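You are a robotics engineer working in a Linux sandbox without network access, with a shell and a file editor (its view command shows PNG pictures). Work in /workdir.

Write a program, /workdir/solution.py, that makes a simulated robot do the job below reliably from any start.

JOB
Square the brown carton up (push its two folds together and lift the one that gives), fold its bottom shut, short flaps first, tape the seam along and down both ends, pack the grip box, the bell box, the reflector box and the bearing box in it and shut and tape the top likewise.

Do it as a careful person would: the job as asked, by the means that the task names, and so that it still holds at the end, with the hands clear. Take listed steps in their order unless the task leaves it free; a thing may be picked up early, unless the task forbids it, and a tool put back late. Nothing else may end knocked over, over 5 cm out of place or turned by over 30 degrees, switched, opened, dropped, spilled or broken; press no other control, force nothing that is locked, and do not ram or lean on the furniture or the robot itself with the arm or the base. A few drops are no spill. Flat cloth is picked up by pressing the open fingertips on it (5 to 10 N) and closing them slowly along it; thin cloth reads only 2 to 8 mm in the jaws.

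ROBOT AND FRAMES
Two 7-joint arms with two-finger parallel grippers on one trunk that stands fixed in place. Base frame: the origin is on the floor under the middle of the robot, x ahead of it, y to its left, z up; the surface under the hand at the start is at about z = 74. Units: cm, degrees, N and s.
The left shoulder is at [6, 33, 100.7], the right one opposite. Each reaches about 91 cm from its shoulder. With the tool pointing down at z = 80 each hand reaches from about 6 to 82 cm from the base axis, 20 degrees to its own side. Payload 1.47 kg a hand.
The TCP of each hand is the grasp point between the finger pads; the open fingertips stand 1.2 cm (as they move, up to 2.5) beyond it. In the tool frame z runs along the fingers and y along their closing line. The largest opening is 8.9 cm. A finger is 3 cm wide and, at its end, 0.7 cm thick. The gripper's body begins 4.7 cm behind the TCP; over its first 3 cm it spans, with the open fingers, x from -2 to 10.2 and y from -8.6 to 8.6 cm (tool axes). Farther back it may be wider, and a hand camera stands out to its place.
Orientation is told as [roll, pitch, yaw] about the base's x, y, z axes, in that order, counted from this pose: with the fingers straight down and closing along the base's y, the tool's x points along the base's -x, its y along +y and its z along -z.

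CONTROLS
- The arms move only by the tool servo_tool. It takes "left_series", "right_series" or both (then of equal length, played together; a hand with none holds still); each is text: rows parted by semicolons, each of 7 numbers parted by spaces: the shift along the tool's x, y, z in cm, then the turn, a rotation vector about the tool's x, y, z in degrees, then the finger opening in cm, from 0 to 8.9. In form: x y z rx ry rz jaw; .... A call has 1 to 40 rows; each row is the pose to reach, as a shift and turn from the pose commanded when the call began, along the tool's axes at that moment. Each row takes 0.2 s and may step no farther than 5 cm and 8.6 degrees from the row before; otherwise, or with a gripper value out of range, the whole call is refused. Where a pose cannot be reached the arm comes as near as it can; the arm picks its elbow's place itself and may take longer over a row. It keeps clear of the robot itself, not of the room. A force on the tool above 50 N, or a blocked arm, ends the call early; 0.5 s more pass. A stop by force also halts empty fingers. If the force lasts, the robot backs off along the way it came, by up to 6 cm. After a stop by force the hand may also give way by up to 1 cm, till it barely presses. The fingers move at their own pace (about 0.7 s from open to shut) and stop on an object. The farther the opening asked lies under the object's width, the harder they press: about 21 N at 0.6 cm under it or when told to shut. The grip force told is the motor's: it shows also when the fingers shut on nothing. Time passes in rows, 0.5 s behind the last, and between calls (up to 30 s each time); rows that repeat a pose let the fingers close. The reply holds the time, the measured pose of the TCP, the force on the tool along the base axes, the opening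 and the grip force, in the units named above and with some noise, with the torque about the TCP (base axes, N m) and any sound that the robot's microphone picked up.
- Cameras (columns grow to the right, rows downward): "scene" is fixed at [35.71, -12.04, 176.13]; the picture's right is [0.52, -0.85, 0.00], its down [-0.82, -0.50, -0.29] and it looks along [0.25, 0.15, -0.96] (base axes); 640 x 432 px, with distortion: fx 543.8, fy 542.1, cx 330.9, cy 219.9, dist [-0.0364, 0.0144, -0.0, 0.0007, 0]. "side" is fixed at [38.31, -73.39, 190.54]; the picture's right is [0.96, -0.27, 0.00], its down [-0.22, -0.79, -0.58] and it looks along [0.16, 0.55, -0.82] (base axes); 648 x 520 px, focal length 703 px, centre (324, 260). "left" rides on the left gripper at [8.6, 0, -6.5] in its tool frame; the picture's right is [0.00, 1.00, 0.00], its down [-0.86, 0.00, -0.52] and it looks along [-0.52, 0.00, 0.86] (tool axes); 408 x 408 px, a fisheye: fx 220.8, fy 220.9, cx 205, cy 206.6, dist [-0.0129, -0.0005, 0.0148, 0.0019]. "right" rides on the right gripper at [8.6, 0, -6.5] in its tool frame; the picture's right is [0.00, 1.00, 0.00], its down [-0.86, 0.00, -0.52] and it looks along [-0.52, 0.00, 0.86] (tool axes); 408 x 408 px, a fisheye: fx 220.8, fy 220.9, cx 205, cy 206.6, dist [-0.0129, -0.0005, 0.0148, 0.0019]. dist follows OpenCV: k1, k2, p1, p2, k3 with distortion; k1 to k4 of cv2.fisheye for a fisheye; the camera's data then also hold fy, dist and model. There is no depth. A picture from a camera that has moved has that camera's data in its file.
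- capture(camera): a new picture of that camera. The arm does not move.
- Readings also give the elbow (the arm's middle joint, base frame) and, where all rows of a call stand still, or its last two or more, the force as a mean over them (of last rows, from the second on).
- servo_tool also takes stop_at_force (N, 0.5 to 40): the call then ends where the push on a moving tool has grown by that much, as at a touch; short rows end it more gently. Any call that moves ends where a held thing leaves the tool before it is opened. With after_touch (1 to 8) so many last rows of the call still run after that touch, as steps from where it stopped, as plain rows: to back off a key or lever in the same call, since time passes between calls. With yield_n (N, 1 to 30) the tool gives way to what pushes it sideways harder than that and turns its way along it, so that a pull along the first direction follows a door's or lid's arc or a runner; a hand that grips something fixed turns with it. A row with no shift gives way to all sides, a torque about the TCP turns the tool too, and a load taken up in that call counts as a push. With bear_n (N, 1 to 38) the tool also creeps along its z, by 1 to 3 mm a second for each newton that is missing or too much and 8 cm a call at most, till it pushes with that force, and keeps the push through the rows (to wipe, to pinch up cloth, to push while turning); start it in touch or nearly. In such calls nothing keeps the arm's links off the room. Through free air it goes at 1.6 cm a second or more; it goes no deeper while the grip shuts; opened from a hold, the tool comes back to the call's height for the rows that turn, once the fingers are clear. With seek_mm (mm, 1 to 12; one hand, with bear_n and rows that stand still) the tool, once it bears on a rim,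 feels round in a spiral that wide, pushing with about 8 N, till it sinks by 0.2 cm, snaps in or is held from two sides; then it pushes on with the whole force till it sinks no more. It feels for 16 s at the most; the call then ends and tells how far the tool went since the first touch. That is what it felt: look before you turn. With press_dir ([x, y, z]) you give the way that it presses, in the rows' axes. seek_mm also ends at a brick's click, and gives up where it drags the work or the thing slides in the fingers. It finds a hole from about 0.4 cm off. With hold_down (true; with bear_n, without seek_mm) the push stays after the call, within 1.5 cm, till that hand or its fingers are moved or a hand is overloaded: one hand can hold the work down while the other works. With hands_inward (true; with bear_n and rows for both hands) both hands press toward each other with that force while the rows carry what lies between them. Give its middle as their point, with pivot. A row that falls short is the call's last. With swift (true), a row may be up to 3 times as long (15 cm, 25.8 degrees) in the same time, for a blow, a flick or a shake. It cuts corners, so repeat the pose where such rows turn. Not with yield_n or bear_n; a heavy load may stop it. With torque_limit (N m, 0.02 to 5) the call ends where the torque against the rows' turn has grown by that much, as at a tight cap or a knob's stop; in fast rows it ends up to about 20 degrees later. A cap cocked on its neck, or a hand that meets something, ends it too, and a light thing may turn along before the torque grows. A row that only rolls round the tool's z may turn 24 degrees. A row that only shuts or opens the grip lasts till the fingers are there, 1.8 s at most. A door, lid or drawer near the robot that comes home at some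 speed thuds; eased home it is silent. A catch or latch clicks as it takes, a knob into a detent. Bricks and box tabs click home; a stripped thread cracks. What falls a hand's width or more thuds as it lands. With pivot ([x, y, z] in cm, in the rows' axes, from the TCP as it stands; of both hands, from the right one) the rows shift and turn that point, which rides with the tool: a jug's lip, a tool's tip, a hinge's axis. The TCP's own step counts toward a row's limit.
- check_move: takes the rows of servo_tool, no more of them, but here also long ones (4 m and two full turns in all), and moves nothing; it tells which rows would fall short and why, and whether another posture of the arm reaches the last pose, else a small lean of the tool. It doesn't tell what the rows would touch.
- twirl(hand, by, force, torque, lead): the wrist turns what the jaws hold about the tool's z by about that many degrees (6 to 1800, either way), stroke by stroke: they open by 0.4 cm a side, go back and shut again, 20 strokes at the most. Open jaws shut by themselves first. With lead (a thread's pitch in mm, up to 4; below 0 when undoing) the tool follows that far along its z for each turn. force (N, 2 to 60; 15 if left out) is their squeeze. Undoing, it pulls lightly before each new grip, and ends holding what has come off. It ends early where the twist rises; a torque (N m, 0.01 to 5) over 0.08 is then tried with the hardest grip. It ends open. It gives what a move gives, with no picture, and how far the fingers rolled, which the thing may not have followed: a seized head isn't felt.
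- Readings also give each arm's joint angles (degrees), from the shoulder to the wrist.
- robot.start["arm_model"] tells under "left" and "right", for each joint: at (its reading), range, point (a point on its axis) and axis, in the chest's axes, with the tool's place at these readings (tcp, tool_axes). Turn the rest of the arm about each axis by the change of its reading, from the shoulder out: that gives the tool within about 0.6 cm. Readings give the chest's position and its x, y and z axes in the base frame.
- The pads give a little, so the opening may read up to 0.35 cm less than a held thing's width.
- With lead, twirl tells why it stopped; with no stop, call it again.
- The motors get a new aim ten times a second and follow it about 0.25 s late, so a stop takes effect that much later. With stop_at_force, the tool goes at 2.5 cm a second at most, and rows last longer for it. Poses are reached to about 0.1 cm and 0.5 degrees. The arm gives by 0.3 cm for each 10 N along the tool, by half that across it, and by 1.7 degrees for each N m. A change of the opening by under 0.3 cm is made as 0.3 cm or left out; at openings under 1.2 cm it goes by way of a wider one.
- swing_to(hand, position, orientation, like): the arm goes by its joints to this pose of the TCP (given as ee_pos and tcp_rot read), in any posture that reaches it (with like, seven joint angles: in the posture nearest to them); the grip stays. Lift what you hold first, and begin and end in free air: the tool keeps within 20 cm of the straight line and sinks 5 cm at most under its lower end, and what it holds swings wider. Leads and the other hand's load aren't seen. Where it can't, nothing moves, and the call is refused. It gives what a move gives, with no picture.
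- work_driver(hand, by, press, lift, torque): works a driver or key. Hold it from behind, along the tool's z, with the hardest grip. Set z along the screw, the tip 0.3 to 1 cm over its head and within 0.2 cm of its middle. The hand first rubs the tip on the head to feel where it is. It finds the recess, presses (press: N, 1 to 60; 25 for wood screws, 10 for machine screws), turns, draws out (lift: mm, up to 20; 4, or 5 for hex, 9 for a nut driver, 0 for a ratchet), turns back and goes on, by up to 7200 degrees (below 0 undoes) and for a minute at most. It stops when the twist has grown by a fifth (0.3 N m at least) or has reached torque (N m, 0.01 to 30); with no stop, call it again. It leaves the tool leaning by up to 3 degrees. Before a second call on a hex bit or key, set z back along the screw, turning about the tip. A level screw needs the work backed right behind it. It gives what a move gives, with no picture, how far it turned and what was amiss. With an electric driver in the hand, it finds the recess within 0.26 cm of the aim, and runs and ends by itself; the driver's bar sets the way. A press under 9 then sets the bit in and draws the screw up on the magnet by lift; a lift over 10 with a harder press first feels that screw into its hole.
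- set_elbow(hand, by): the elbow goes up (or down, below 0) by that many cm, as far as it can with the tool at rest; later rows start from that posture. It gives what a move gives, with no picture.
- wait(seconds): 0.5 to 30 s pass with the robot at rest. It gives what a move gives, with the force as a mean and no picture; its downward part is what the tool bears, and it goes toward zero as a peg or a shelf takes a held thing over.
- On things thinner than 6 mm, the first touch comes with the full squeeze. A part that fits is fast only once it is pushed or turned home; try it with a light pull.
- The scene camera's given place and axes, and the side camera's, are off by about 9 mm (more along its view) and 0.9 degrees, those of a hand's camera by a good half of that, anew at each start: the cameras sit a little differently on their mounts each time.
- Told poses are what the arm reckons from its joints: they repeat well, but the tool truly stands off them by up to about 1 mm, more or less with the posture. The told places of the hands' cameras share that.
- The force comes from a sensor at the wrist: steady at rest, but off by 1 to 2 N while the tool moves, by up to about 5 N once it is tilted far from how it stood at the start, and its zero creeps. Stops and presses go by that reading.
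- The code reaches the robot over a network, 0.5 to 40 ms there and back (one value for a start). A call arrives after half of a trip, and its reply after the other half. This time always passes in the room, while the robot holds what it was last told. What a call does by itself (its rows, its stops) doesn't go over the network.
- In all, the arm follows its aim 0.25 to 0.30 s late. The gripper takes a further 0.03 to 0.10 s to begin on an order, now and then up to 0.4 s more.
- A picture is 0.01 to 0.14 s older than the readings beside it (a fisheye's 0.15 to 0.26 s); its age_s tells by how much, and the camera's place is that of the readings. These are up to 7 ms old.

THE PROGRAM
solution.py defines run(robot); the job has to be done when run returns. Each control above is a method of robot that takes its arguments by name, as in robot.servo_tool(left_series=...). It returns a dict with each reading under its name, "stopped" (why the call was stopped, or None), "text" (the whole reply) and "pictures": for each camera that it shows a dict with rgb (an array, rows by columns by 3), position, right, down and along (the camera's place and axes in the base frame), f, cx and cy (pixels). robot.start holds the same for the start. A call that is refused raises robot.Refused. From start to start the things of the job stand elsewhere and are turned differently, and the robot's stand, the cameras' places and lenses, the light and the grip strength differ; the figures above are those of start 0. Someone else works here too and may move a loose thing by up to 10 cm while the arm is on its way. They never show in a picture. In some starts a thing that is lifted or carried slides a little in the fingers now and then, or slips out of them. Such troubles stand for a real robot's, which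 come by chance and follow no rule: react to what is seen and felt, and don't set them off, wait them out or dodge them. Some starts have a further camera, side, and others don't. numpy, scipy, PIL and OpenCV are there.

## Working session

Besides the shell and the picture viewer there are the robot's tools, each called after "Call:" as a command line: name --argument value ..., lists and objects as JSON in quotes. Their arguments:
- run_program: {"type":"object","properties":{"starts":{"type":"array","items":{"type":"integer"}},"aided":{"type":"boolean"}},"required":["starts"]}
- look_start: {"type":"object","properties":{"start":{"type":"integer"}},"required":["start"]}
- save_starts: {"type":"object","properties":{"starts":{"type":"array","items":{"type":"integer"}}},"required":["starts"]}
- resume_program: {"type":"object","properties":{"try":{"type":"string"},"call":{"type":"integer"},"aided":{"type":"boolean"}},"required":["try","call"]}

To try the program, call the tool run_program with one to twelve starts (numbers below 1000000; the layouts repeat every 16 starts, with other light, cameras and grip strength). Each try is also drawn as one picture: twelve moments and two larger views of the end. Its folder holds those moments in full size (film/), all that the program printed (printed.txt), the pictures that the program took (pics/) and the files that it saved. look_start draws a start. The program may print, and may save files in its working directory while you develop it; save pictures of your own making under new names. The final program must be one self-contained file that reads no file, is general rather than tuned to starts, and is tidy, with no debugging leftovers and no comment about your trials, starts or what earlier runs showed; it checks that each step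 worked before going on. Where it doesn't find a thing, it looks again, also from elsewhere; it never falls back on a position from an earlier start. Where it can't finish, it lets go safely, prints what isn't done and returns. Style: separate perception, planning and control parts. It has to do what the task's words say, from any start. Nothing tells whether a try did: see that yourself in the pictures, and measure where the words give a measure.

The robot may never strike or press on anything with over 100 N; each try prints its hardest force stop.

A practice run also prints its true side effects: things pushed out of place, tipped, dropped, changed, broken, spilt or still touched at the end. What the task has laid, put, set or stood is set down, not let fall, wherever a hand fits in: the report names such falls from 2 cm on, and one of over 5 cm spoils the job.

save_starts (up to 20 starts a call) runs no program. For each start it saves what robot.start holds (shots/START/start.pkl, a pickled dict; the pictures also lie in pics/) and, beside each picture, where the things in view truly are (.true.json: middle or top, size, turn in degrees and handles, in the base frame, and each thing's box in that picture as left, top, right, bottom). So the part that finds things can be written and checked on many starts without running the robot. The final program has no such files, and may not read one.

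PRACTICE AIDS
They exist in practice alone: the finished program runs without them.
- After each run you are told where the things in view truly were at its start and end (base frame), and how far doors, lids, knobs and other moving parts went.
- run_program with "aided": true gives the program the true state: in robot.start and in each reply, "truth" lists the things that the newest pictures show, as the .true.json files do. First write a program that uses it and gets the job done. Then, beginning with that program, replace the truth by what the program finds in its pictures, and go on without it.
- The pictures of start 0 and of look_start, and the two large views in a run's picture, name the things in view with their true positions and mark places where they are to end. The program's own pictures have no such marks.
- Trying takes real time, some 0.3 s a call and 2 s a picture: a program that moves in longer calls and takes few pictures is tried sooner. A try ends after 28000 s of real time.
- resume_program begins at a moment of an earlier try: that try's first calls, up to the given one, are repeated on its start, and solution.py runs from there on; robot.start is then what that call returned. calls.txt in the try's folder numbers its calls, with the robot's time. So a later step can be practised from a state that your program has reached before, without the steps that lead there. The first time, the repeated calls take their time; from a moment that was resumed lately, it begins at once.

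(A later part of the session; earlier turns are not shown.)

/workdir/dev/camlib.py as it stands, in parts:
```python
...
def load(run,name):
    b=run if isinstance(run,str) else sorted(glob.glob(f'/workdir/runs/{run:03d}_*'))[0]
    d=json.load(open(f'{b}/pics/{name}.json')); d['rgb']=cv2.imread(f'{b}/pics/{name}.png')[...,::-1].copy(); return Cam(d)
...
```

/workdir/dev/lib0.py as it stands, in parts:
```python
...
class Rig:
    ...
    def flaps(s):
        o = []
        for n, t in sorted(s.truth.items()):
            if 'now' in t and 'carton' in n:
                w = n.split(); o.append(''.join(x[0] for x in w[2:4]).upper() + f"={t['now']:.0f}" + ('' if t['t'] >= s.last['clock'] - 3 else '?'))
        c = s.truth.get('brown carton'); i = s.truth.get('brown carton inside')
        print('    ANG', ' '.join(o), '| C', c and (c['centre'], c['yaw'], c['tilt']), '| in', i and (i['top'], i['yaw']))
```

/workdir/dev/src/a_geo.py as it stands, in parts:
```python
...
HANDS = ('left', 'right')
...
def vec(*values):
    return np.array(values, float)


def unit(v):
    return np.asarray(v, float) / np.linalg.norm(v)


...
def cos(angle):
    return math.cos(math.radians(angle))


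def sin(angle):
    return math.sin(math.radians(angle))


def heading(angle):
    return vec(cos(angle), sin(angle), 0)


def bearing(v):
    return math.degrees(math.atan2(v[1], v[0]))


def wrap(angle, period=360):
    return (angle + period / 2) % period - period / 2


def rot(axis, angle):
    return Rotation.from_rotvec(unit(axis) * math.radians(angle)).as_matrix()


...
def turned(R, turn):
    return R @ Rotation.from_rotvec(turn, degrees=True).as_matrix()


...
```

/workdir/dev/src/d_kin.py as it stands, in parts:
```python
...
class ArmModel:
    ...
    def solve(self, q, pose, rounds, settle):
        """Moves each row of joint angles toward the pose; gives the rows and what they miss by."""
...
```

View /tmp/m.png

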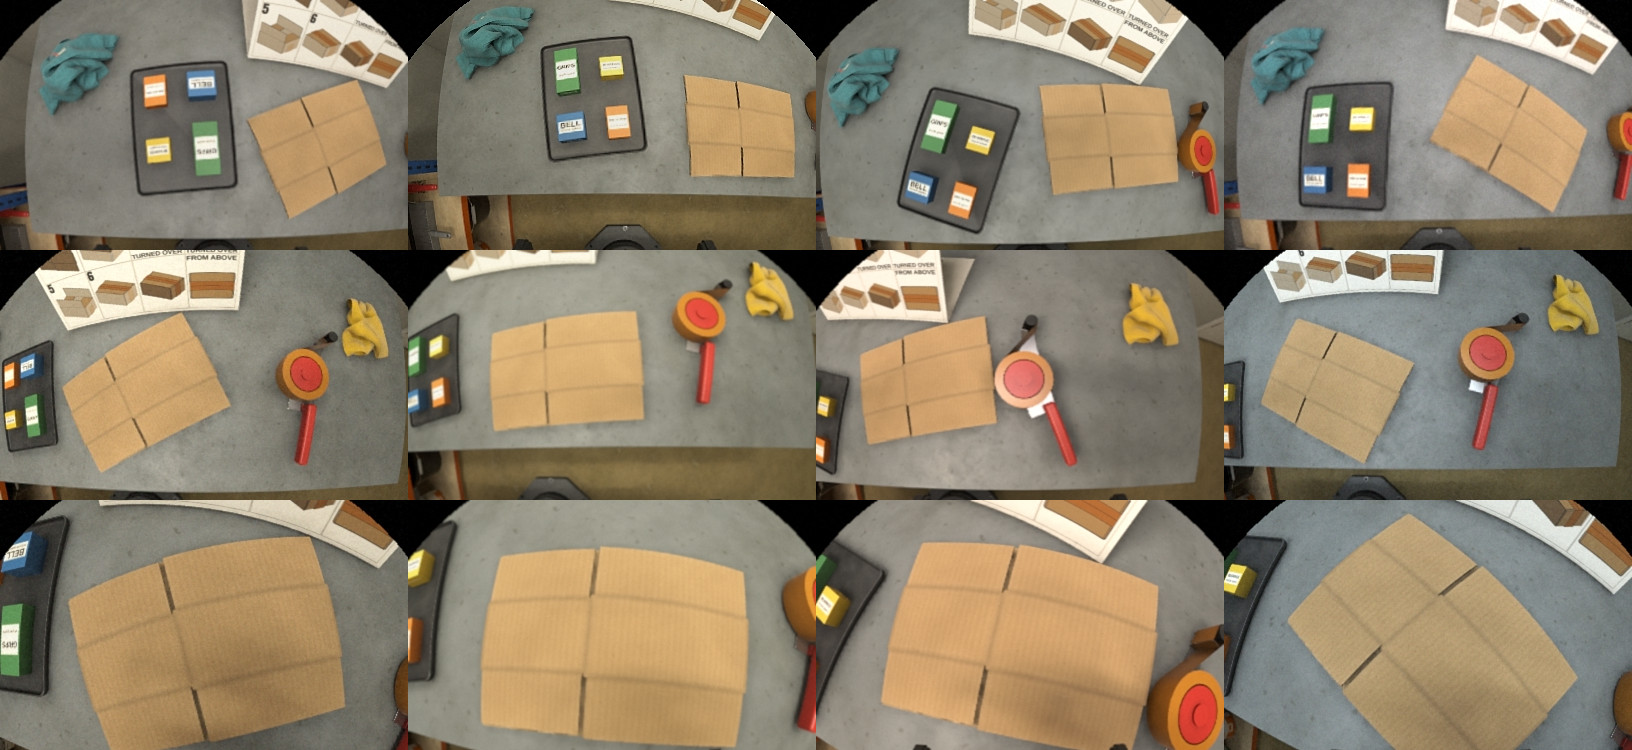

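```bash
cd /workdir/dev/src; cat > b_model.py <<'EOF'


# ======================================================================================
# Geometry: the things, as sets of blocks
# ======================================================================================

TABLE = 74.0
CARD = 0.35
LONG, SHORT = 20.0, 14.0
LONG_HINGE, SHORT_HINGE = 4.85, 4.45
FLAP = 7.0

Block = namedtuple('Block', 'centre axes half')
Spot = namedtuple('Spot', 'centre yaw')
Tint = namedtuple('Tint', 'hue spread saturation')


def block(centre, x, y, half):
    return Block(centre, np.column_stack([x, y, np.cross(x, y)]), vec(*half))


def carton_blocks(corner, upper=(0, 0, 0, 0), lower=(0, 0, 0, 0)):
    """The carton as a tube along z with its long walls along x, one corner opened to the given angle.

    upper and lower are the angles of the flaps at its two ends, going round from the short wall at +x.
    """
    slant = vec(-cos(corner), sin(corner), 0) * SHORT
    corners = [k * LONG / 2 * X + m * slant / 2 for k, m in ((1, -1), (1, 1), (-1, 1), (-1, -1))]
    blocks = []
    for i, start in enumerate(corners):
        span = corners[(i + 1) % 4] - start
        along, length = unit(span), np.linalg.norm(span)
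        out = np.cross(along, Z)
        middle = start + span / 2 + out * CARD / 2
        hinge = LONG_HINGE if i % 2 else SHORT_HINGE
        blocks.append(block(middle, along, Z, (length / 2, hinge, CARD / 2)))
        for up, angle in ((Z, upper[i]), (-Z, lower[i])):
            way = up * cos(angle) - out * sin(angle)
            blocks.append(block(middle + up * hinge + way * FLAP / 2, along, way,
                                (length / 2 - 0.25, FLAP / 2, CARD / 2)))
    return blocks


def placed(blocks, R, shift):
    return [Block(R @ b.centre + shift, R @ b.axes, b.half) for b in blocks]


def resting(blocks, R, x, y, floor=TABLE):
    """The blocks turned by R and set down on the floor, their origin above x, y."""
    blocks = placed(blocks, R, vec(x, y, 0))
    lowest = min(b.centre[2] - np.abs(b.axes[2]) @ b.half for b in blocks)
    return placed(blocks, np.eye(3), Z * (floor - lowest))


def lying_carton(x, y, yaw, corner):
    """The carton lying on a long wall, that wall's length along yaw."""
    return resting(carton_blocks(corner), rot(Z, yaw) @ rot(X, 90), x, y)


def standing_carton(x, y, yaw, corner, upper, closed_below):
    blocks = carton_blocks(corner, upper, (90,) * 4 if closed_below else (0,) * 4)
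    return placed(blocks, rot(Z, yaw), vec(x, y, wall_middle(closed_below)))


def wall_middle(closed_below):
    """The height of the walls' middle for a carton that stands on its shut bottom or on its open flaps."""
    return TABLE + LONG_HINGE + (CARD / 2 + 0.1 if closed_below else FLAP + 0.05)


CARTON_TINT = Tint(32, 6, (0.25, 0.62))
RED = Tint(358, 12, (0.35, 1.0))
TAPE_TINT = Tint(30, 8, (0.66, 1.0))

Box = namedtuple('Box', 'name size tint')
BOXES = (Box('grip box', vec(10.4, 4.8, 3.0), Tint(130, 30, (0.2, 1.0))),
         Box('bell box', vec(5.4, 5.4, 4.0), Tint(213, 14, (0.35, 1.0))),
         Box('reflector box', vec(6.6, 4.4, 2.6), Tint(23, 8, (0.5, 1.0))),
         Box('bearing box', vec(4.6, 4.6, 3.0), Tint(51, 8, (0.45, 1.0))))
EOF
cat > c_see.py <<'EOF'


# ======================================================================================
# Perception: pictures and the fit of a shape's outline to them
# ======================================================================================

class Picture:
    """One picture of a hand's fisheye camera, its colours scaled so that the table is a neutral 1.

    mount is that camera's error of place and axes, shared by all its pictures.
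    """

    def __init__(self, data, mount):
        self.mount = mount
        self.told_place = vec(*data['position'])
        self.told_axes = np.column_stack([data['right'], data['down'], data['along']])
        self.focal = vec(data['f'], data.get('fy', data['f']))
        self.centre = vec(data['cx'], data['cy'])
        self.warp = np.r_[np.asarray(data.get('dist', (0, 0, 0, 0)))[3::-1], 1]
        rgb = cv2.GaussianBlur(np.asarray(data['rgb'], np.float32), (0, 0), 0.7)
        self.size = vec(*rgb.shape[1::-1])
        rows, columns = np.mgrid[0:rgb.shape[0]:4, 0:rgb.shape[1]:4]
        pixels = rgb[rows, columns][self.clear(np.stack([columns, rows], -1))]
        grey = vec(1, 1, 1)
        for spread in (0.3, 0.15):
            share = pixels / grey
            dull = (np.ptp(share, axis=1) < spread * share.max(1)) & (pixels.max(1) > 40) & (pixels.max(1) < 200)
            if dull.sum() > 50:
                grey = np.median(pixels[dull], 0)
        self.rgb = rgb / grey.astype(np.float32)
        self.hsv = cv2.cvtColor(self.rgb, cv2.COLOR_RGB2HSV)

    def frame(self):
        return self.told_place + self.told_axes @ self.mount[:3], turned(self.told_axes, self.mount[3:])

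    def project(self, points):
        place, axes = self.frame()
        local = (points - place) @ axes
        side = np.linalg.norm(local[..., :2], axis=-1, keepdims=True) + 1e-9
        angle = np.minimum(np.arctan2(side, local[..., 2:]), 1.5)
        return self.centre + self.focal * local[..., :2] / side * angle * np.polyval(self.warp, angle ** 2)

    def clear(self, pixels):
        """Which pixels lie in the picture and are not hidden by the hand itself."""
        across, down = np.moveaxis((pixels - self.centre) / self.focal, -1, 0)
        inside = np.all((pixels > 2) & (pixels < self.size - 3), -1) & (np.hypot(across, down) < 1.0)
        return inside & ((down < 0.08) | ((np.abs(across) < 0.22) & (down < 0.5)))

    def mask(self, tint):
        hue, saturation, value = np.moveaxis(self.hsv, -1, 0)
        return ((np.abs(wrap(hue - tint.hue)) < tint.spread) & (saturation > tint.saturation[0])
                & (saturation <= tint.saturation[1]) & (value > 0.25)).astype(np.float32)

    def strength(self, tint):
        """How much of the tint's hue each pixel holds; greys give 0."""
        return self.rgb @ np.float32([cos(tint.hue - 120 * k) for k in range(3)])


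def sample(image, pixels):
    """The image's values at these pixels, interpolated."""
    flat = np.float32(pixels).reshape(-1, 1, 2)
    parts = [cv2.remap(image, flat[i:i + 30000], None, cv2.INTER_LINEAR) for i in range(0, len(flat), 30000)]
    return np.concatenate(parts or [np.zeros(0)]).reshape(pixels.shape[:-1] + image.shape[2:])
EOF
cat > /tmp/col.py <<'EOF'
import pickle,glob
for f in ('a_geo','b_model','c_see'): exec(open(f'/workdir/dev/src/{f}.py').read())
S={}
for f in sorted(glob.glob('/workdir/runs/03[01]_*/survey.pkl')):
    out,st=pickle.load(open(f,'rb')); T={t['name']:t for o in [st['truth']]+[o[4] for o in out] for t in o}
    pts={}
    i=T['brown carton inside']; u=heading(i['yaw']+180); v=np.cross(u,Z); c=vec(*i['top'])+4.3*v-7*u; c[2]=75
    pts['carton']=[c+a*u+b*v for a in (-12,-5,9) for b in (-8,0,8)]
    for b in BOXES:
        t=T[b.name]; e=heading(t['yaw']+90); pts[b.name]=[vec(*t['centre'])+Z*b.size[2]/2+k*e*(b.size[0]/2-0.7) for k in (-1,1)]
    t=T['red tape gun']; ex=heading(t['yaw']); ey=np.cross(Z,ex); o=vec(*t['handles'][0])
    pts['handle']=[o+Z*1.4+k*ex for k in (-3,0,3)]; pts['hub']=[o+12.8*ex+2.55*ey+2.7*Z+2*k*ex for k in (-1,1)]; pts['roll']=[o+12.8*ex+2.55*ey+2.5*Z+4.6*heading(k) for k in (0,90,180,270)]
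    pts['floor']=[vec(33,y,74) for y in (-30,-20,10)]
    t=T['black spares tray']; pts['tray']=[vec(*t['centre'])]
    pts['table']=[c+k*21*v*0+vec(0,0,-1)+vec(a,b,0) for a,b,k in ((-10,-24,0),(12,22,0))]
    for o in out[1:]:
        P=Picture(o[2],np.zeros(6))
        for n,p in pts.items():
            px=P.project(np.array(p)); ok=P.clear(px)
            S.setdefault(n,[]).extend(sample(P.hsv,px)[ok].tolist())
for n,v in S.items():
    v=np.array(v); v[:,0]=wrap(v[:,0]-100)+100
    print(f'{n:14s}',len(v),*[np.percentile(v[:,k],[5,25,50,75,95]).round(2).tolist() for k in range(3)])
EOF
python /tmp/col.py
```

```text
carton         359 [30.73, 31.31, 31.63, 32.03, 32.45] [0.39, 0.4, 0.41, 0.41, 0.42] [1.41, 1.5, 1.54, 1.58, 1.64]
grip box       21 [117.43, 122.49, 123.33, 125.11, 126.08] [0.16, 0.31, 0.33, 0.35, 0.37] [0.91, 1.06, 1.17, 1.22, 1.33]
bell box       24 [211.54, 213.1, 213.56, 215.61, 218.86] [0.16, 0.23, 0.44, 0.52, 0.57] [0.87, 1.14, 1.31, 1.53, 1.95]
reflector box  35 [24.64, 26.29, 26.93, 28.13, 30.11] [0.49, 0.57, 0.65, 0.69, 0.75] [1.27, 1.56, 1.81, 1.86, 2.03]
bearing box    40 [42.56, 45.6, 46.38, 52.56, 57.47] [0.12, 0.27, 0.46, 0.56, 0.65] [0.89, 1.53, 1.84, 1.9, 2.1]
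handle         61 [1.16, 2.46, 2.93, 3.56, 6.01] [0.17, 0.47, 0.6, 0.65, 0.71] [0.87, 1.12, 1.32, 1.44, 1.6]
hub            47 [1.74, 3.24, 3.91, 10.72, 25.93] [0.6, 0.7, 0.73, 0.75, 0.77] [1.37, 1.45, 1.54, 1.59, 1.7]
roll           95 [8.5, 24.81, 29.5, 30.87, 35.01] [0.27, 0.59, 0.7, 0.74, 0.77] [0.96, 1.26, 1.45, 1.54, 1.63]
floor          37 [-37.38, 32.81, 39.01, 39.66, 211.56] [0.01, 0.03, 0.39, 0.4, 0.43] [0.19, 0.39, 0.5, 0.67, 0.8]
tray           16 [-74.83, -65.51, 137.93, 252.94, 277.36] [0.02, 0.02, 0.03, 0.04, 0.06] [0.48, 0.53, 0.57, 0.61, 0.81]
table          73 [37.65, 198.39, 216.45, 225.36, 258.26] [0.0, 0.01, 0.02, 0.03, 0.04] [0.87, 1.0, 1.04, 1.12, 1.21]
```

```bash
cd /workdir/dev/src; python - <<'EOF'
s=open('b_model.py').read()
a=s.index("CARTON_TINT")
s=s[:a]+'''def box_blocks(box, x, y, yaw, floor):
    return [Block(vec(x, y, floor + box.size[2] / 2), rot(Z, yaw), box.size / 2)]


def gun_blocks(x, y, yaw):
    """The red parts of the tape gun as it lies on its side: the handle, about x, y, and the hub of the roll."""
    handle = [block(vec(0.3, 0, 2.9), X, Y, (6.5, 1.1, 1.2))]
    hub = [block(ROLL + 5.4 * Z, heading(a), heading(a + 90), (3.7, 0.73, 0.2)) for a in np.arange(8) * 22.5]
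    return placed(handle + hub, rot(Z, yaw), vec(x, y, TABLE))


ROLL, ROLL_RADIUS = vec(12.8, 2.55, 0), 5.35
ROLLER, ROLLER_RADIUS = vec(23.1, -3.3, 0), 1.2

CARTON_TINT = Tint(31, 5, (0.27, 0.6))
GUN_TINT = Tint(3, 11, (0.35, 1.0))
TAPE_TINT = Tint(30, 8, (0.62, 1.0))

Box = namedtuple('Box', 'name size tint')
BOXES = (Box('grip box', vec(10.4, 4.8, 3.0), Tint(123, 28, (0.17, 1.0))),
         Box('bell box', vec(5.4, 5.4, 4.0), Tint(214, 14, (0.25, 1.0))),
         Box('reflector box', vec(6.6, 4.4, 2.6), Tint(25, 7, (0.5, 1.0))),
         Box('bearing box', vec(4.6, 4.6, 3.0), Tint(48, 8, (0.42, 1.0))))
'''
open('b_model.py','w').write(s)
EOF
cat >> c_see.py <<'EOF'


def edge_marks(blocks, spacing):
    """Points along the blocks' edges, each as its block, its place in that block and the edge's direction."""
    marks = []
    for i, (_, _, half) in enumerate(blocks):
        for axis in np.flatnonzero(half > 0.5):
            count = math.ceil(2 * half[axis] / spacing)
            for signs in ((1, 1), (1, -1), (-1, 1), (-1, -1)):
                marks += [(i, half * np.insert(vec(*signs), axis, k), np.eye(3)[axis])
                          for k in (np.arange(count) + 0.5) / count * 2 - 1]
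    return [np.array(part) for part in zip(*marks)]


def block_points(blocks, index, local):
    centres, axes, _ = map(np.array, zip(*blocks))
    return centres[index] + np.einsum('nij,nj->ni', axes[index], local)


def blocked(blocks, eye, points):
    """Which lines of sight through these points meet a block."""
    centres, axes, halves = map(np.array, zip(*blocks))
    start = np.einsum('mji,mj->mi', axes, eye - centres)
    way = np.einsum('mji,nj->nmi', axes, points - eye) + 1e-12
    ends = (-halves - start) / way, (halves - start) / way
    return (np.minimum(*ends).max(2) < np.maximum(*ends).min(2)).any(1)


def outline(picture, blocks, marks):
    """The marks on the blocks' outline in a picture: their numbers, pixels and outward normals."""
    index, local, direction = marks
    points = block_points(blocks, index, local)
    along = block_points(blocks, index, local + direction) - points
    eye = picture.frame()[0]
    out = np.cross(along, points - eye)
    out /= np.linalg.norm(out, axis=1, keepdims=True) + 1e-9
    out[blocked(blocks, eye, points + 0.03 * out)] *= -1
    pixels = picture.project(points)
    keep = np.flatnonzero(picture.clear(pixels))
    for offset, solid in ((0.03, False), (0.4, False), (0.9, False), (-0.5, True)):
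        keep = keep[blocked(blocks, eye, points[keep] + offset * out[keep]) == solid]
    tangents = picture.project(points[keep] + 0.1 * along[keep]) - pixels[keep]
    normals = tangents[:, ::-1] * [1, -1] / (np.linalg.norm(tangents, axis=1, keepdims=True) + 1e-9)
    outward = picture.project(points[keep] + 0.1 * out[keep]) - pixels[keep]
    return keep, pixels[keep], normals * np.sign((normals * outward).sum(1, keepdims=True))


def colour_edges(picture, tint, pixels, normals, reach):
    """Where, along each normal, the tint gives way to something else; nan where it doesn't."""
    offsets = np.arange(-reach - 3, reach + 3.1, 0.5)
    line = pixels[:, None] + offsets[:, None] * normals[:, None]
    strength, tinted = sample(picture.strength(tint), line), sample(picture.mask(tint), line)
    drop = np.maximum(strength[:, 4:-8] - strength[:, 8:-4], 0)
    real = (np.maximum(tinted[:, :-12], tinted[:, 3:-9]) > 0.5) & (strength[:, 12:] < 0.5 * strength[:, 1:-11])
    offsets = offsets[6:-6]
    score = drop * real * picture.clear(line[:, 12:]) * np.exp(-(offsets / reach) ** 2)
    weight = drop ** 2 * (np.abs(offsets - offsets[score.argmax(1)][:, None]) < 2.1)
    return np.where(score.max(1) > 0.025, weight @ offsets / (weight.sum(1) + 1e-12), np.nan)


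Fit = namedtuple('Fit', 'values share count')


def fit_outline(pictures, shape, tint, start, doubt, mounts=(), spacing=1.0):
    """Fits shape(*values) to the tint's edges in the pictures; doubt says how sure each start value is.

    The cameras' mounts that are named are corrected along with it. The result tells which share of the
    outline lies on an edge, and how many marks that is.
    """
    size = len(start)
    prior = np.r_[start, 0.0, np.zeros(6 * len(mounts))]
    doubt = np.r_[doubt, 0.4, np.tile([0.6] * 3 + [0.6] * 3, len(mounts))]
    values = np.concatenate([prior[:size + 1], *mounts])
    marks = edge_marks(shape(*start), spacing)

    def misses(values, seen):
        for i, mount in enumerate(mounts):
            mount[:] = values[size + 1 + 6 * i:][:6]
        points = block_points(shape(*values[:size]), *marks[:2])
        return np.concatenate([((picture.project(points[keep]) - edges) * normals).sum(1) + values[size]
                               for picture, keep, edges, normals in seen])

    for reach in (14, 10, 7, 5, 4, 3, 3):
        blocks, seen, total = shape(*values[:size]), [], 0
        for picture in pictures:
            keep, pixels, normals = outline(picture, blocks, marks)
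            offsets = colour_edges(picture, tint, pixels, normals, reach)
            found = np.isfinite(offsets)
            seen.append((picture, keep[found], (pixels + offsets[:, None] * normals)[found], normals[found]))
            total += len(keep)
        slope = np.column_stack([misses(values + 0.01 * step, seen) for step in np.eye(len(values))])
        miss = misses(values, seen)
        slope = (slope - miss[:, None]) / 0.01
        change = np.zeros(len(values))
        for _ in range(4):
            weight = 0.5 / (1 + ((miss + slope @ change) / (reach / 4)) ** 2)
            change = np.linalg.solve(slope.T * weight @ slope + np.diag(doubt ** -2),
                                     (prior - values) / doubt ** 2 - slope.T * weight @ miss)
        values = values + change
        miss = misses(values, seen)
    count = int((np.abs(miss) < 1.3).sum())
    return Fit(values[:size], count / max(total, 1), count)


def likely_places(pictures, blocks, tint, around, reach, yaws):
    """The best few x, y, yaw near around for blocks given at the origin, by where the tint is seen."""
    cell = 0.5 if reach < 15 else 1.0
    index, local, _ = edge_marks(blocks, 3.0)
    points = block_points(blocks, index, local * 0.85)
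    points = points[np.random.default_rng(0).permutation(len(points))[:150]]
    low, high = points.min(0) - 3, points.max(0) + 3
    rim = [vec(x, y, high[2] - 3) for x in np.linspace(low[0], high[0], 5) for y in np.linspace(low[1], high[1], 5)
           if x in (low[0], high[0]) or y in (low[1], high[1])]
    weights = np.r_[np.full(len(points), 1 / len(points)), np.full(len(rim), -0.5 / len(rim))]
    points = np.vstack([points, rim])
    span, margin = round(reach / cell), math.ceil(np.hypot(*points.T[:2]).max() / cell) + 1
    line = np.arange(-span - margin, span + margin + 1) * cell
    ground = np.stack(np.meshgrid(around[0] + line, around[1] + line, [0.0], indexing='ij'), -1)[:, :, 0]
    masks, layers = [picture.mask(tint) for picture in pictures], {}
    for z in set(points[:, 2].round()):
        votes = []
        for picture, mask in zip(pictures, masks):
            pixels = picture.project(ground + z * Z)
            votes.append(np.where(picture.clear(pixels), sample(mask, pixels), 2))
        layers[z] = np.where(np.min(votes, 0) > 1, 0.2, np.min(votes, 0))
    scores = np.zeros((len(yaws), 2 * span + 1, 2 * span + 1))
    for score, yaw in zip(scores, yaws):
        for (x, y, z), weight in zip(points @ rot(Z, yaw).T, weights):
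            i, j = margin + round(x / cell), margin + round(y / cell)
            score += weight * layers[round(z)][i:i + 2 * span + 1, j:j + 2 * span + 1]
    places, apart = [], round(3 / cell)
    while len(places) < 4 and scores.max() > 0.25:
        k, i, j = np.unravel_index(scores.argmax(), scores.shape)
        places.append((around[0] + (i - span) * cell, around[1] + (j - span) * cell, yaws[k]))
        scores[:, max(i - apart, 0):i + apart + 1, max(j - apart, 0):j + apart + 1] = 0
    return places


def find_shape(pictures, shape, tint, around, reach, yaws, extra=(), doubt=(), spacing=1.0):
    """Searches for shape(x, y, yaw, *extra) near around; gives the best fit, or None."""
    best = None
    for place in likely_places(pictures, shape(0, 0, 0, *extra), tint, around, reach, yaws):
        fit = fit_outline(pictures, shape, tint, [*place, *extra], [3, 3, 15, *doubt], spacing=spacing)
        if fit.count > 15 and (best is None or fit.share > best.share):
            best = fit
        if best and best.share > 0.8:
            break
    return best
EOF
cat > /workdir/dev/pv.py <<'EOF'
import pickle,glob,time,sys
for f in ('a_geo','b_model','c_see'): exec(open(f'/workdir/dev/src/{f}.py').read())
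np.set_printoptions(precision=2,suppress=True,linewidth=170)
def overlay(P,blocks,tint,scale=2,crop=None):
    im=np.clip(P.rgb*120,0,255).astype(np.uint8)[...,::-1]; im=cv2.resize(im,None,fx=scale,fy=scale,interpolation=cv2.INTER_CUBIC)
    keep,px,n=outline(P,blocks,edge_marks(blocks,0.7)); off=colour_edges(P,tint,px,n,4)
    for p,o in zip(px,off): cv2.circle(im,tuple(np.round((p+0.5)*scale-0.5).astype(int).tolist()),1,(0,255,0) if abs(o)<1.3 else (255,0,255),-1)
    return im[:int(300*scale)]
EOF
cat > /tmp/t1.py <<'EOF'
exec(open('/workdir/dev/pv.py').read())
for f in sorted(glob.glob('/workdir/runs/03[01]_*/survey.pkl')):
    out,st=pickle.load(open(f,'rb')); T={t['name']:t for o in [st['truth']]+[o[4] for o in out] for t in o}
    i=T['brown carton inside']; u=heading(i['yaw']+180); v=np.cross(u,Z); c=vec(*i['top'])+4.3*v-7*u
    M={h:np.zeros(6) for h in HANDS}; P=[Picture(o[2],M[o[1]]) for o in out[1:]]
    t=time.time()
    fit=find_shape(P[:2],lambda x,y,a:lying_carton(x,y,a,2),CARTON_TINT,(62,-15),35,np.arange(0,180,5))
    print(f[14:25],'true',c[:2],bearing(u),'coarse',fit,round(time.time()-t,1))
    fit=fit_outline(P,lambda x,y,a:lying_carton(x,y,a,2),CARTON_TINT,fit.values,[3,3,10],list(M.values()))
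    print('   err',fit.values-[*c[:2],bearing(u)],round(fit.share,2),M['left'],M['right'],round(time.time()-t,1))
    for b in BOXES:
        t0=T[b.name]; ft=find_shape(P[:1]+P[2:5],lambda x,y,a:box_blocks(b,x,y,a,74.4),b.tint,(62,10),35,np.arange(0,180,10),spacing=0.5)
        print('     ',b.name,ft and (np.r_[ft.values[:2]-t0['centre'][:2],wrap(ft.values[2]-t0['yaw'],90)],round(ft.share,2)),end='')
    t0=T['red tape gun']; ft=find_shape(P[1:2],gun_blocks,GUN_TINT,(60,-45),30,np.arange(-180,180,8),spacing=0.5)
    print('\n      gun',ft and (ft.values-[*t0['handles'][0][:2],t0['yaw']],round(ft.share,2)),round(time.time()-t,1))
EOF
python /tmp/t1.py
```

```text
030_start7/ true [ 66.85 -28.21] 56.0 coarse Fit(values=array([ 67.4 , -27.91,  55.72]), share=0.5817490494296578, count=153) 0.7
   err [-0.11  0.01 -0.2 ] 0.93 [-0.16 -0.07 -1.25  0.05 -0.3   0.1 ] [-0.07  0.28 -0.41 -0.61  0.53 -0.09] 1.2
      grip box (array([ 0.11, -0.07, -0.13]), 0.74)      bell box (array([ 0.04, -0.14,  0.08]), 0.89)      reflector box (array([-0.03, -0.11,  0.02]), 0.74)      bearing box (array([-0.02, -0.23, -0.14]), 0.85)
      gun (array([ 0.45,  0.09, -0.41]), 0.56) 2.4
031_start10 true [ 62.03 -20.71] 116.00000000000001 coarse Fit(values=array([ 62.23, -21.58, 115.85]), share=0.6792452830188679, count=216) 0.7
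   err [-0.06 -0.    0.12] 1.0 [ 0.4   0.3   0.32 -0.42 -0.55 -0.36] [-0.21 -0.4  -1.03  0.01 -0.14 -0.03] 1.2
      grip box (array([ 0.07,  0.  , -0.15]), 0.82)      bell box (array([ 0.04, -0.01, -0.48]), 0.94)      reflector box (array([ 0.22, -0.03, -0.12]), 0.85)      bearing box (array([ 0.1 ,  0.06, -1.13]), 0.95)
      gun (array([ 0.31,  0.11, -0.16]), 0.55) 2.0
031_start4/ true [ 66.46 -24.77] 93.0 coarse Fit(values=array([ 66.  , -24.63,  93.28]), share=0.7938144329896907, count=231) 0.7
   err [-0.28  0.06 -0.26] 1.0 [ 0.1   0.38 -0.86 -0.17 -0.47 -0.13] [ 0.04  0.25  0.38  0.56 -0.19  0.58] 1.3
      grip box (array([-0.17, -0.01, -0.63]), 0.91)      bell box (array([ 0.11,  0.1 , -0.78]), 1.0)      reflector box (array([-0.04,  0.06, -0.97]), 0.74)      bearing box (array([-0.14,  0.12, -0.47]), 0.71)
      gun (array([0.21, 0.08, 0.49]), 0.51) 2.5
031_start5/ true [ 64.22 -13.12] 97.0 coarse Fit(values=array([ 64.57, -13.39,  96.98]), share=0.6014234875444839, count=169) 0.7
   err [-0.06 -0.05 -0.26] 0.97 [-0.47 -0.1  -0.06  0.46 -0.22 -0.15] [ 0.2   0.46  0.12  0.03 -0.11  0.12] 1.3
      grip box (array([-0.09,  0.1 , -0.02]), 0.9)      bell box (array([0.01, 0.13, 1.25]), 0.92)      reflector box (array([-0.05,  0.01, -1.45]), 0.88)      bearing box (array([-0.08,  0.02, -0.29]), 0.92)
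      gun (array([0.41, 0.13, 0.72]), 0.57) 2.0
031_start8/ true [ 64.35 -12.49] 63.0 coarse Fit(values=array([ 64.15, -12.09,  62.94]), share=0.8646864686468647, count=262) 0.2
   err [-0.26  0.07 -0.53] 0.98 [ 0.31 -0.13 -0.2   0.03 -0.03  0.42] [ 0.05  0.04 -0.28 -0.03 -0.16  0.16] 0.8
      grip box (array([ 0.12, -0.12, -0.43]), 0.88)      bell box (array([ 0.09,  0.06, -0.39]), 0.94)      reflector box (array([ 0.13,  0.21, -0.07]), 0.9)      bearing box (array([ 0.18,  0.12, -0.3 ]), 0.91)
      gun (array([ 0.14, -0.01,  0.09]), 0.57) 1.5
```

```bash
cd /workdir; ls; ls dev dev/src; wc -l dev/src/*.py dev/*.py; ls runs | tail -20
```

```text
__pycache__
dev
pics
runs
shots
solution.py
start0
dev:
camlib.py
e1.py
e10.py
e11.py
e12.py
e13.py
e14.py
e15.py
e16.py
e17.py
e2.py
e3.py
e4.py
e5.py
e6.py
e7.py
e8.py
e9.py
ex.py
kin.py
lib0.py
mk.sh
mk2.sh
mont.py
pv.py
src
tp.py

dev/src:
a_geo.py
b_model.py
c_see.py
d_kin.py
f_rig.py
s1.py
  101 dev/src/a_geo.py
   92 dev/src/b_model.py
  211 dev/src/c_see.py
   87 dev/src/d_kin.py
   98 dev/src/f_rig.py
   25 dev/src/s1.py
   38 dev/camlib.py
   22 dev/e1.py
   36 dev/e10.py
   33 dev/e11.py
   33 dev/e12.py
   66 dev/e13.py
   35 dev/e14.py
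    6 dev/e15.py
   41 dev/e16.py
   23 dev/e17.py
   35 dev/e2.py
   17 dev/e3.py
   31 dev/e4.py
   17 dev/e5.py
   50 dev/e6.py
   42 dev/e7.py
   28 dev/e8.py
   47 dev/e9.py
  100 dev/ex.py
   65 dev/kin.py
  120 dev/lib0.py
   25 dev/mont.py
    8 dev/pv.py
   20 dev/tp.py
 1552 total
015_start14
016_start14
017_start14
018_start14
019_start14
020_start14
021_start14
022_start14
023_start14
024_start14
025_start14
026_start14
027_start14
028_start14
029_start7
030_start7
031_start10
031_start4
031_start5
031_start8
```

```bash
cd /workdir/dev/src; cat a_geo.py b_model.py
```

```text
"""Squares up a flat carton, tapes its bottom, packs four boxes in it and tapes its top.

Parts: geometry, perception, planning, control, and the job that strings them together.
Lengths are in cm, angles in degrees and forces in N; all places are in the base frame.
"""
import math
from collections import namedtuple

import cv2
import numpy as np
from scipy.spatial.transform import Rotation

# ======================================================================================
# Geometry
# ======================================================================================

X, Y, Z = np.eye(3)
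HANDS = ('left', 'right')
SIDE = {'left': 1, 'right': -1}
TOOL_DOWN = np.diag([-1.0, 1.0, -1.0])

Pose = namedtuple('Pose', 'p R jaw')


class Failed(Exception):
    """A step did not work."""


def vec(*values):
    return np.array(values, float)


def unit(v):
    return np.asarray(v, float) / np.linalg.norm(v)


def level(v):
    return np.asarray(v, float) * [1, 1, 0]


def cos(angle):
    return math.cos(math.radians(angle))


def sin(angle):
    return math.sin(math.radians(angle))


def heading(angle):
    return vec(cos(angle), sin(angle), 0)


def bearing(v):
    return math.degrees(math.atan2(v[1], v[0]))


def wrap(angle, period=360):
    return (angle + period / 2) % period - period / 2


def rot(axis, angle):
    return Rotation.from_rotvec(unit(axis) * math.radians(angle)).as_matrix()


def turn_between(start, end):
    """The rotation vector from one orientation to another, in the axes of the first."""
    return Rotation.from_matrix(start.T @ end).as_rotvec(degrees=True)


def turned(R, turn):
    return R @ Rotation.from_rotvec(turn, degrees=True).as_matrix()


def axes_from(z, x):
    """Right-handed axes with this z, and x as near to the given one as it can be."""
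    z = unit(z)
    x = unit(x - z * (x @ z))
    return np.column_stack([x, np.cross(z, x), z])


def shifted(pose, shift):
    return pose._replace(p=pose.p + shift)


def steps(start, end, size):
    """Even steps from start (left out) to end, none larger than size."""
    return np.linspace(start, end, max(1, math.ceil(abs(end - start) / size)) + 1)[1:]


def between(start, poses, stride, twist):
    """Poses along straight lines through the given ones; a dict of lists, in step for all hands."""
    rows = {hand: [] for hand in poses}
    for goals in zip(*poses.values()):
        ends = {hand: (rows[hand][-1] if rows[hand] else start[hand], goal) for hand, goal in zip(poses, goals)}
        count = max(math.ceil(max(1, np.linalg.norm(b.p - a.p) / stride, np.linalg.norm(turn_between(a.R, b.R)) / twist))
                    for a, b in ends.values())
        for hand, (a, b) in ends.items():
            turn = turn_between(a.R, b.R)
            rows[hand] += [Pose(a.p + k * (b.p - a.p), turned(a.R, k * turn), b.jaw)
                           for k in np.arange(1, count + 1) / count]
    return rows


# ======================================================================================
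# Geometry: the things, as sets of blocks
# ======================================================================================

TABLE = 74.0
CARD = 0.35
LONG, SHORT = 20.0, 14.0
LONG_HINGE, SHORT_HINGE = 4.85, 4.45
FLAP = 7.0

Block = namedtuple('Block', 'centre axes half')
Spot = namedtuple('Spot', 'centre yaw')
Tint = namedtuple('Tint', 'hue spread saturation')


def block(centre, x, y, half):
    return Block(centre, np.column_stack([x, y, np.cross(x, y)]), vec(*half))


def carton_blocks(corner, upper=(0, 0, 0, 0), lower=(0, 0, 0, 0)):
    """The carton as a tube along z with its long walls along x, one corner opened to the given angle.

    upper and lower are the angles of the flaps at its two ends, going round from the short wall at +x.
    """
    slant = vec(-cos(corner), sin(corner), 0) * SHORT
    corners = [k * LONG / 2 * X + m * slant / 2 for k, m in ((1, -1), (1, 1), (-1, 1), (-1, -1))]
    blocks = []
    for i, start in enumerate(corners):
        span = corners[(i + 1) % 4] - start
        along, length = unit(span), np.linalg.norm(span)
        out = np.cross(along, Z)
        middle = start + span / 2 + out * CARD / 2
        hinge = LONG_HINGE if i % 2 else SHORT_HINGE
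        blocks.append(block(middle, along, Z, (length / 2, hinge, CARD / 2)))
        for up, angle in ((Z, upper[i]), (-Z, lower[i])):
            way = up * cos(angle) - out * sin(angle)
            blocks.append(block(middle + up * hinge + way * FLAP / 2, along, way,
                                (length / 2 - 0.25, FLAP / 2, CARD / 2)))
    return blocks


def placed(blocks, R, shift):
    return [Block(R @ b.centre + shift, R @ b.axes, b.half) for b in blocks]


def resting(blocks, R, x, y, floor=TABLE):
    """The blocks turned by R and set down on the floor, their origin above x, y."""
    blocks = placed(blocks, R, vec(x, y, 0))
    lowest = min(b.centre[2] - np.abs(b.axes[2]) @ b.half for b in blocks)
    return placed(blocks, np.eye(3), Z * (floor - lowest))


def lying_carton(x, y, yaw, corner):
    """The carton lying on a long wall, that wall's length along yaw."""
    return resting(carton_blocks(corner), rot(Z, yaw) @ rot(X, 90), x, y)


def standing_carton(x, y, yaw, corner, upper, closed_below):
    blocks = carton_blocks(corner, upper, (90,) * 4 if closed_below else (0,) * 4)
    return placed(blocks, rot(Z, yaw), vec(x, y, wall_middle(closed_below)))


def wall_middle(closed_below):
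    """The height of the walls' middle for a carton that stands on its shut bottom or on its open flaps."""
    return TABLE + LONG_HINGE + (CARD / 2 + 0.1 if closed_below else FLAP + 0.05)


def box_blocks(box, x, y, yaw, floor):
    return [Block(vec(x, y, floor + box.size[2] / 2), rot(Z, yaw), box.size / 2)]


def gun_blocks(x, y, yaw):
    """The red parts of the tape gun as it lies on its side: the handle, about x, y, and the hub of the roll."""
    handle = [block(vec(0.3, 0, 2.9), X, Y, (6.5, 1.1, 1.2))]
    hub = [block(ROLL + 5.4 * Z, heading(a), heading(a + 90), (3.7, 0.73, 0.2)) for a in np.arange(8) * 22.5]
    return placed(handle + hub, rot(Z, yaw), vec(x, y, TABLE))


ROLL, ROLL_RADIUS = vec(12.8, 2.55, 0), 5.35
ROLLER, ROLLER_RADIUS = vec(23.1, -3.3, 0), 1.2

CARTON_TINT = Tint(31, 5, (0.27, 0.6))
GUN_TINT = Tint(3, 11, (0.35, 1.0))
TAPE_TINT = Tint(30, 8, (0.62, 1.0))

Box = namedtuple('Box', 'name size tint')
BOXES = (Box('grip box', vec(10.4, 4.8, 3.0), Tint(123, 28, (0.17, 1.0))),
         Box('bell box', vec(5.4, 5.4, 4.0), Tint(214, 14, (0.25, 1.0))),
         Box('reflector box', vec(6.6, 4.4, 2.6), Tint(25, 7, (0.5, 1.0))),
         Box('bearing box', vec(4.6, 4.6, 3.0), Tint(48, 8, (0.42, 1.0))))
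```

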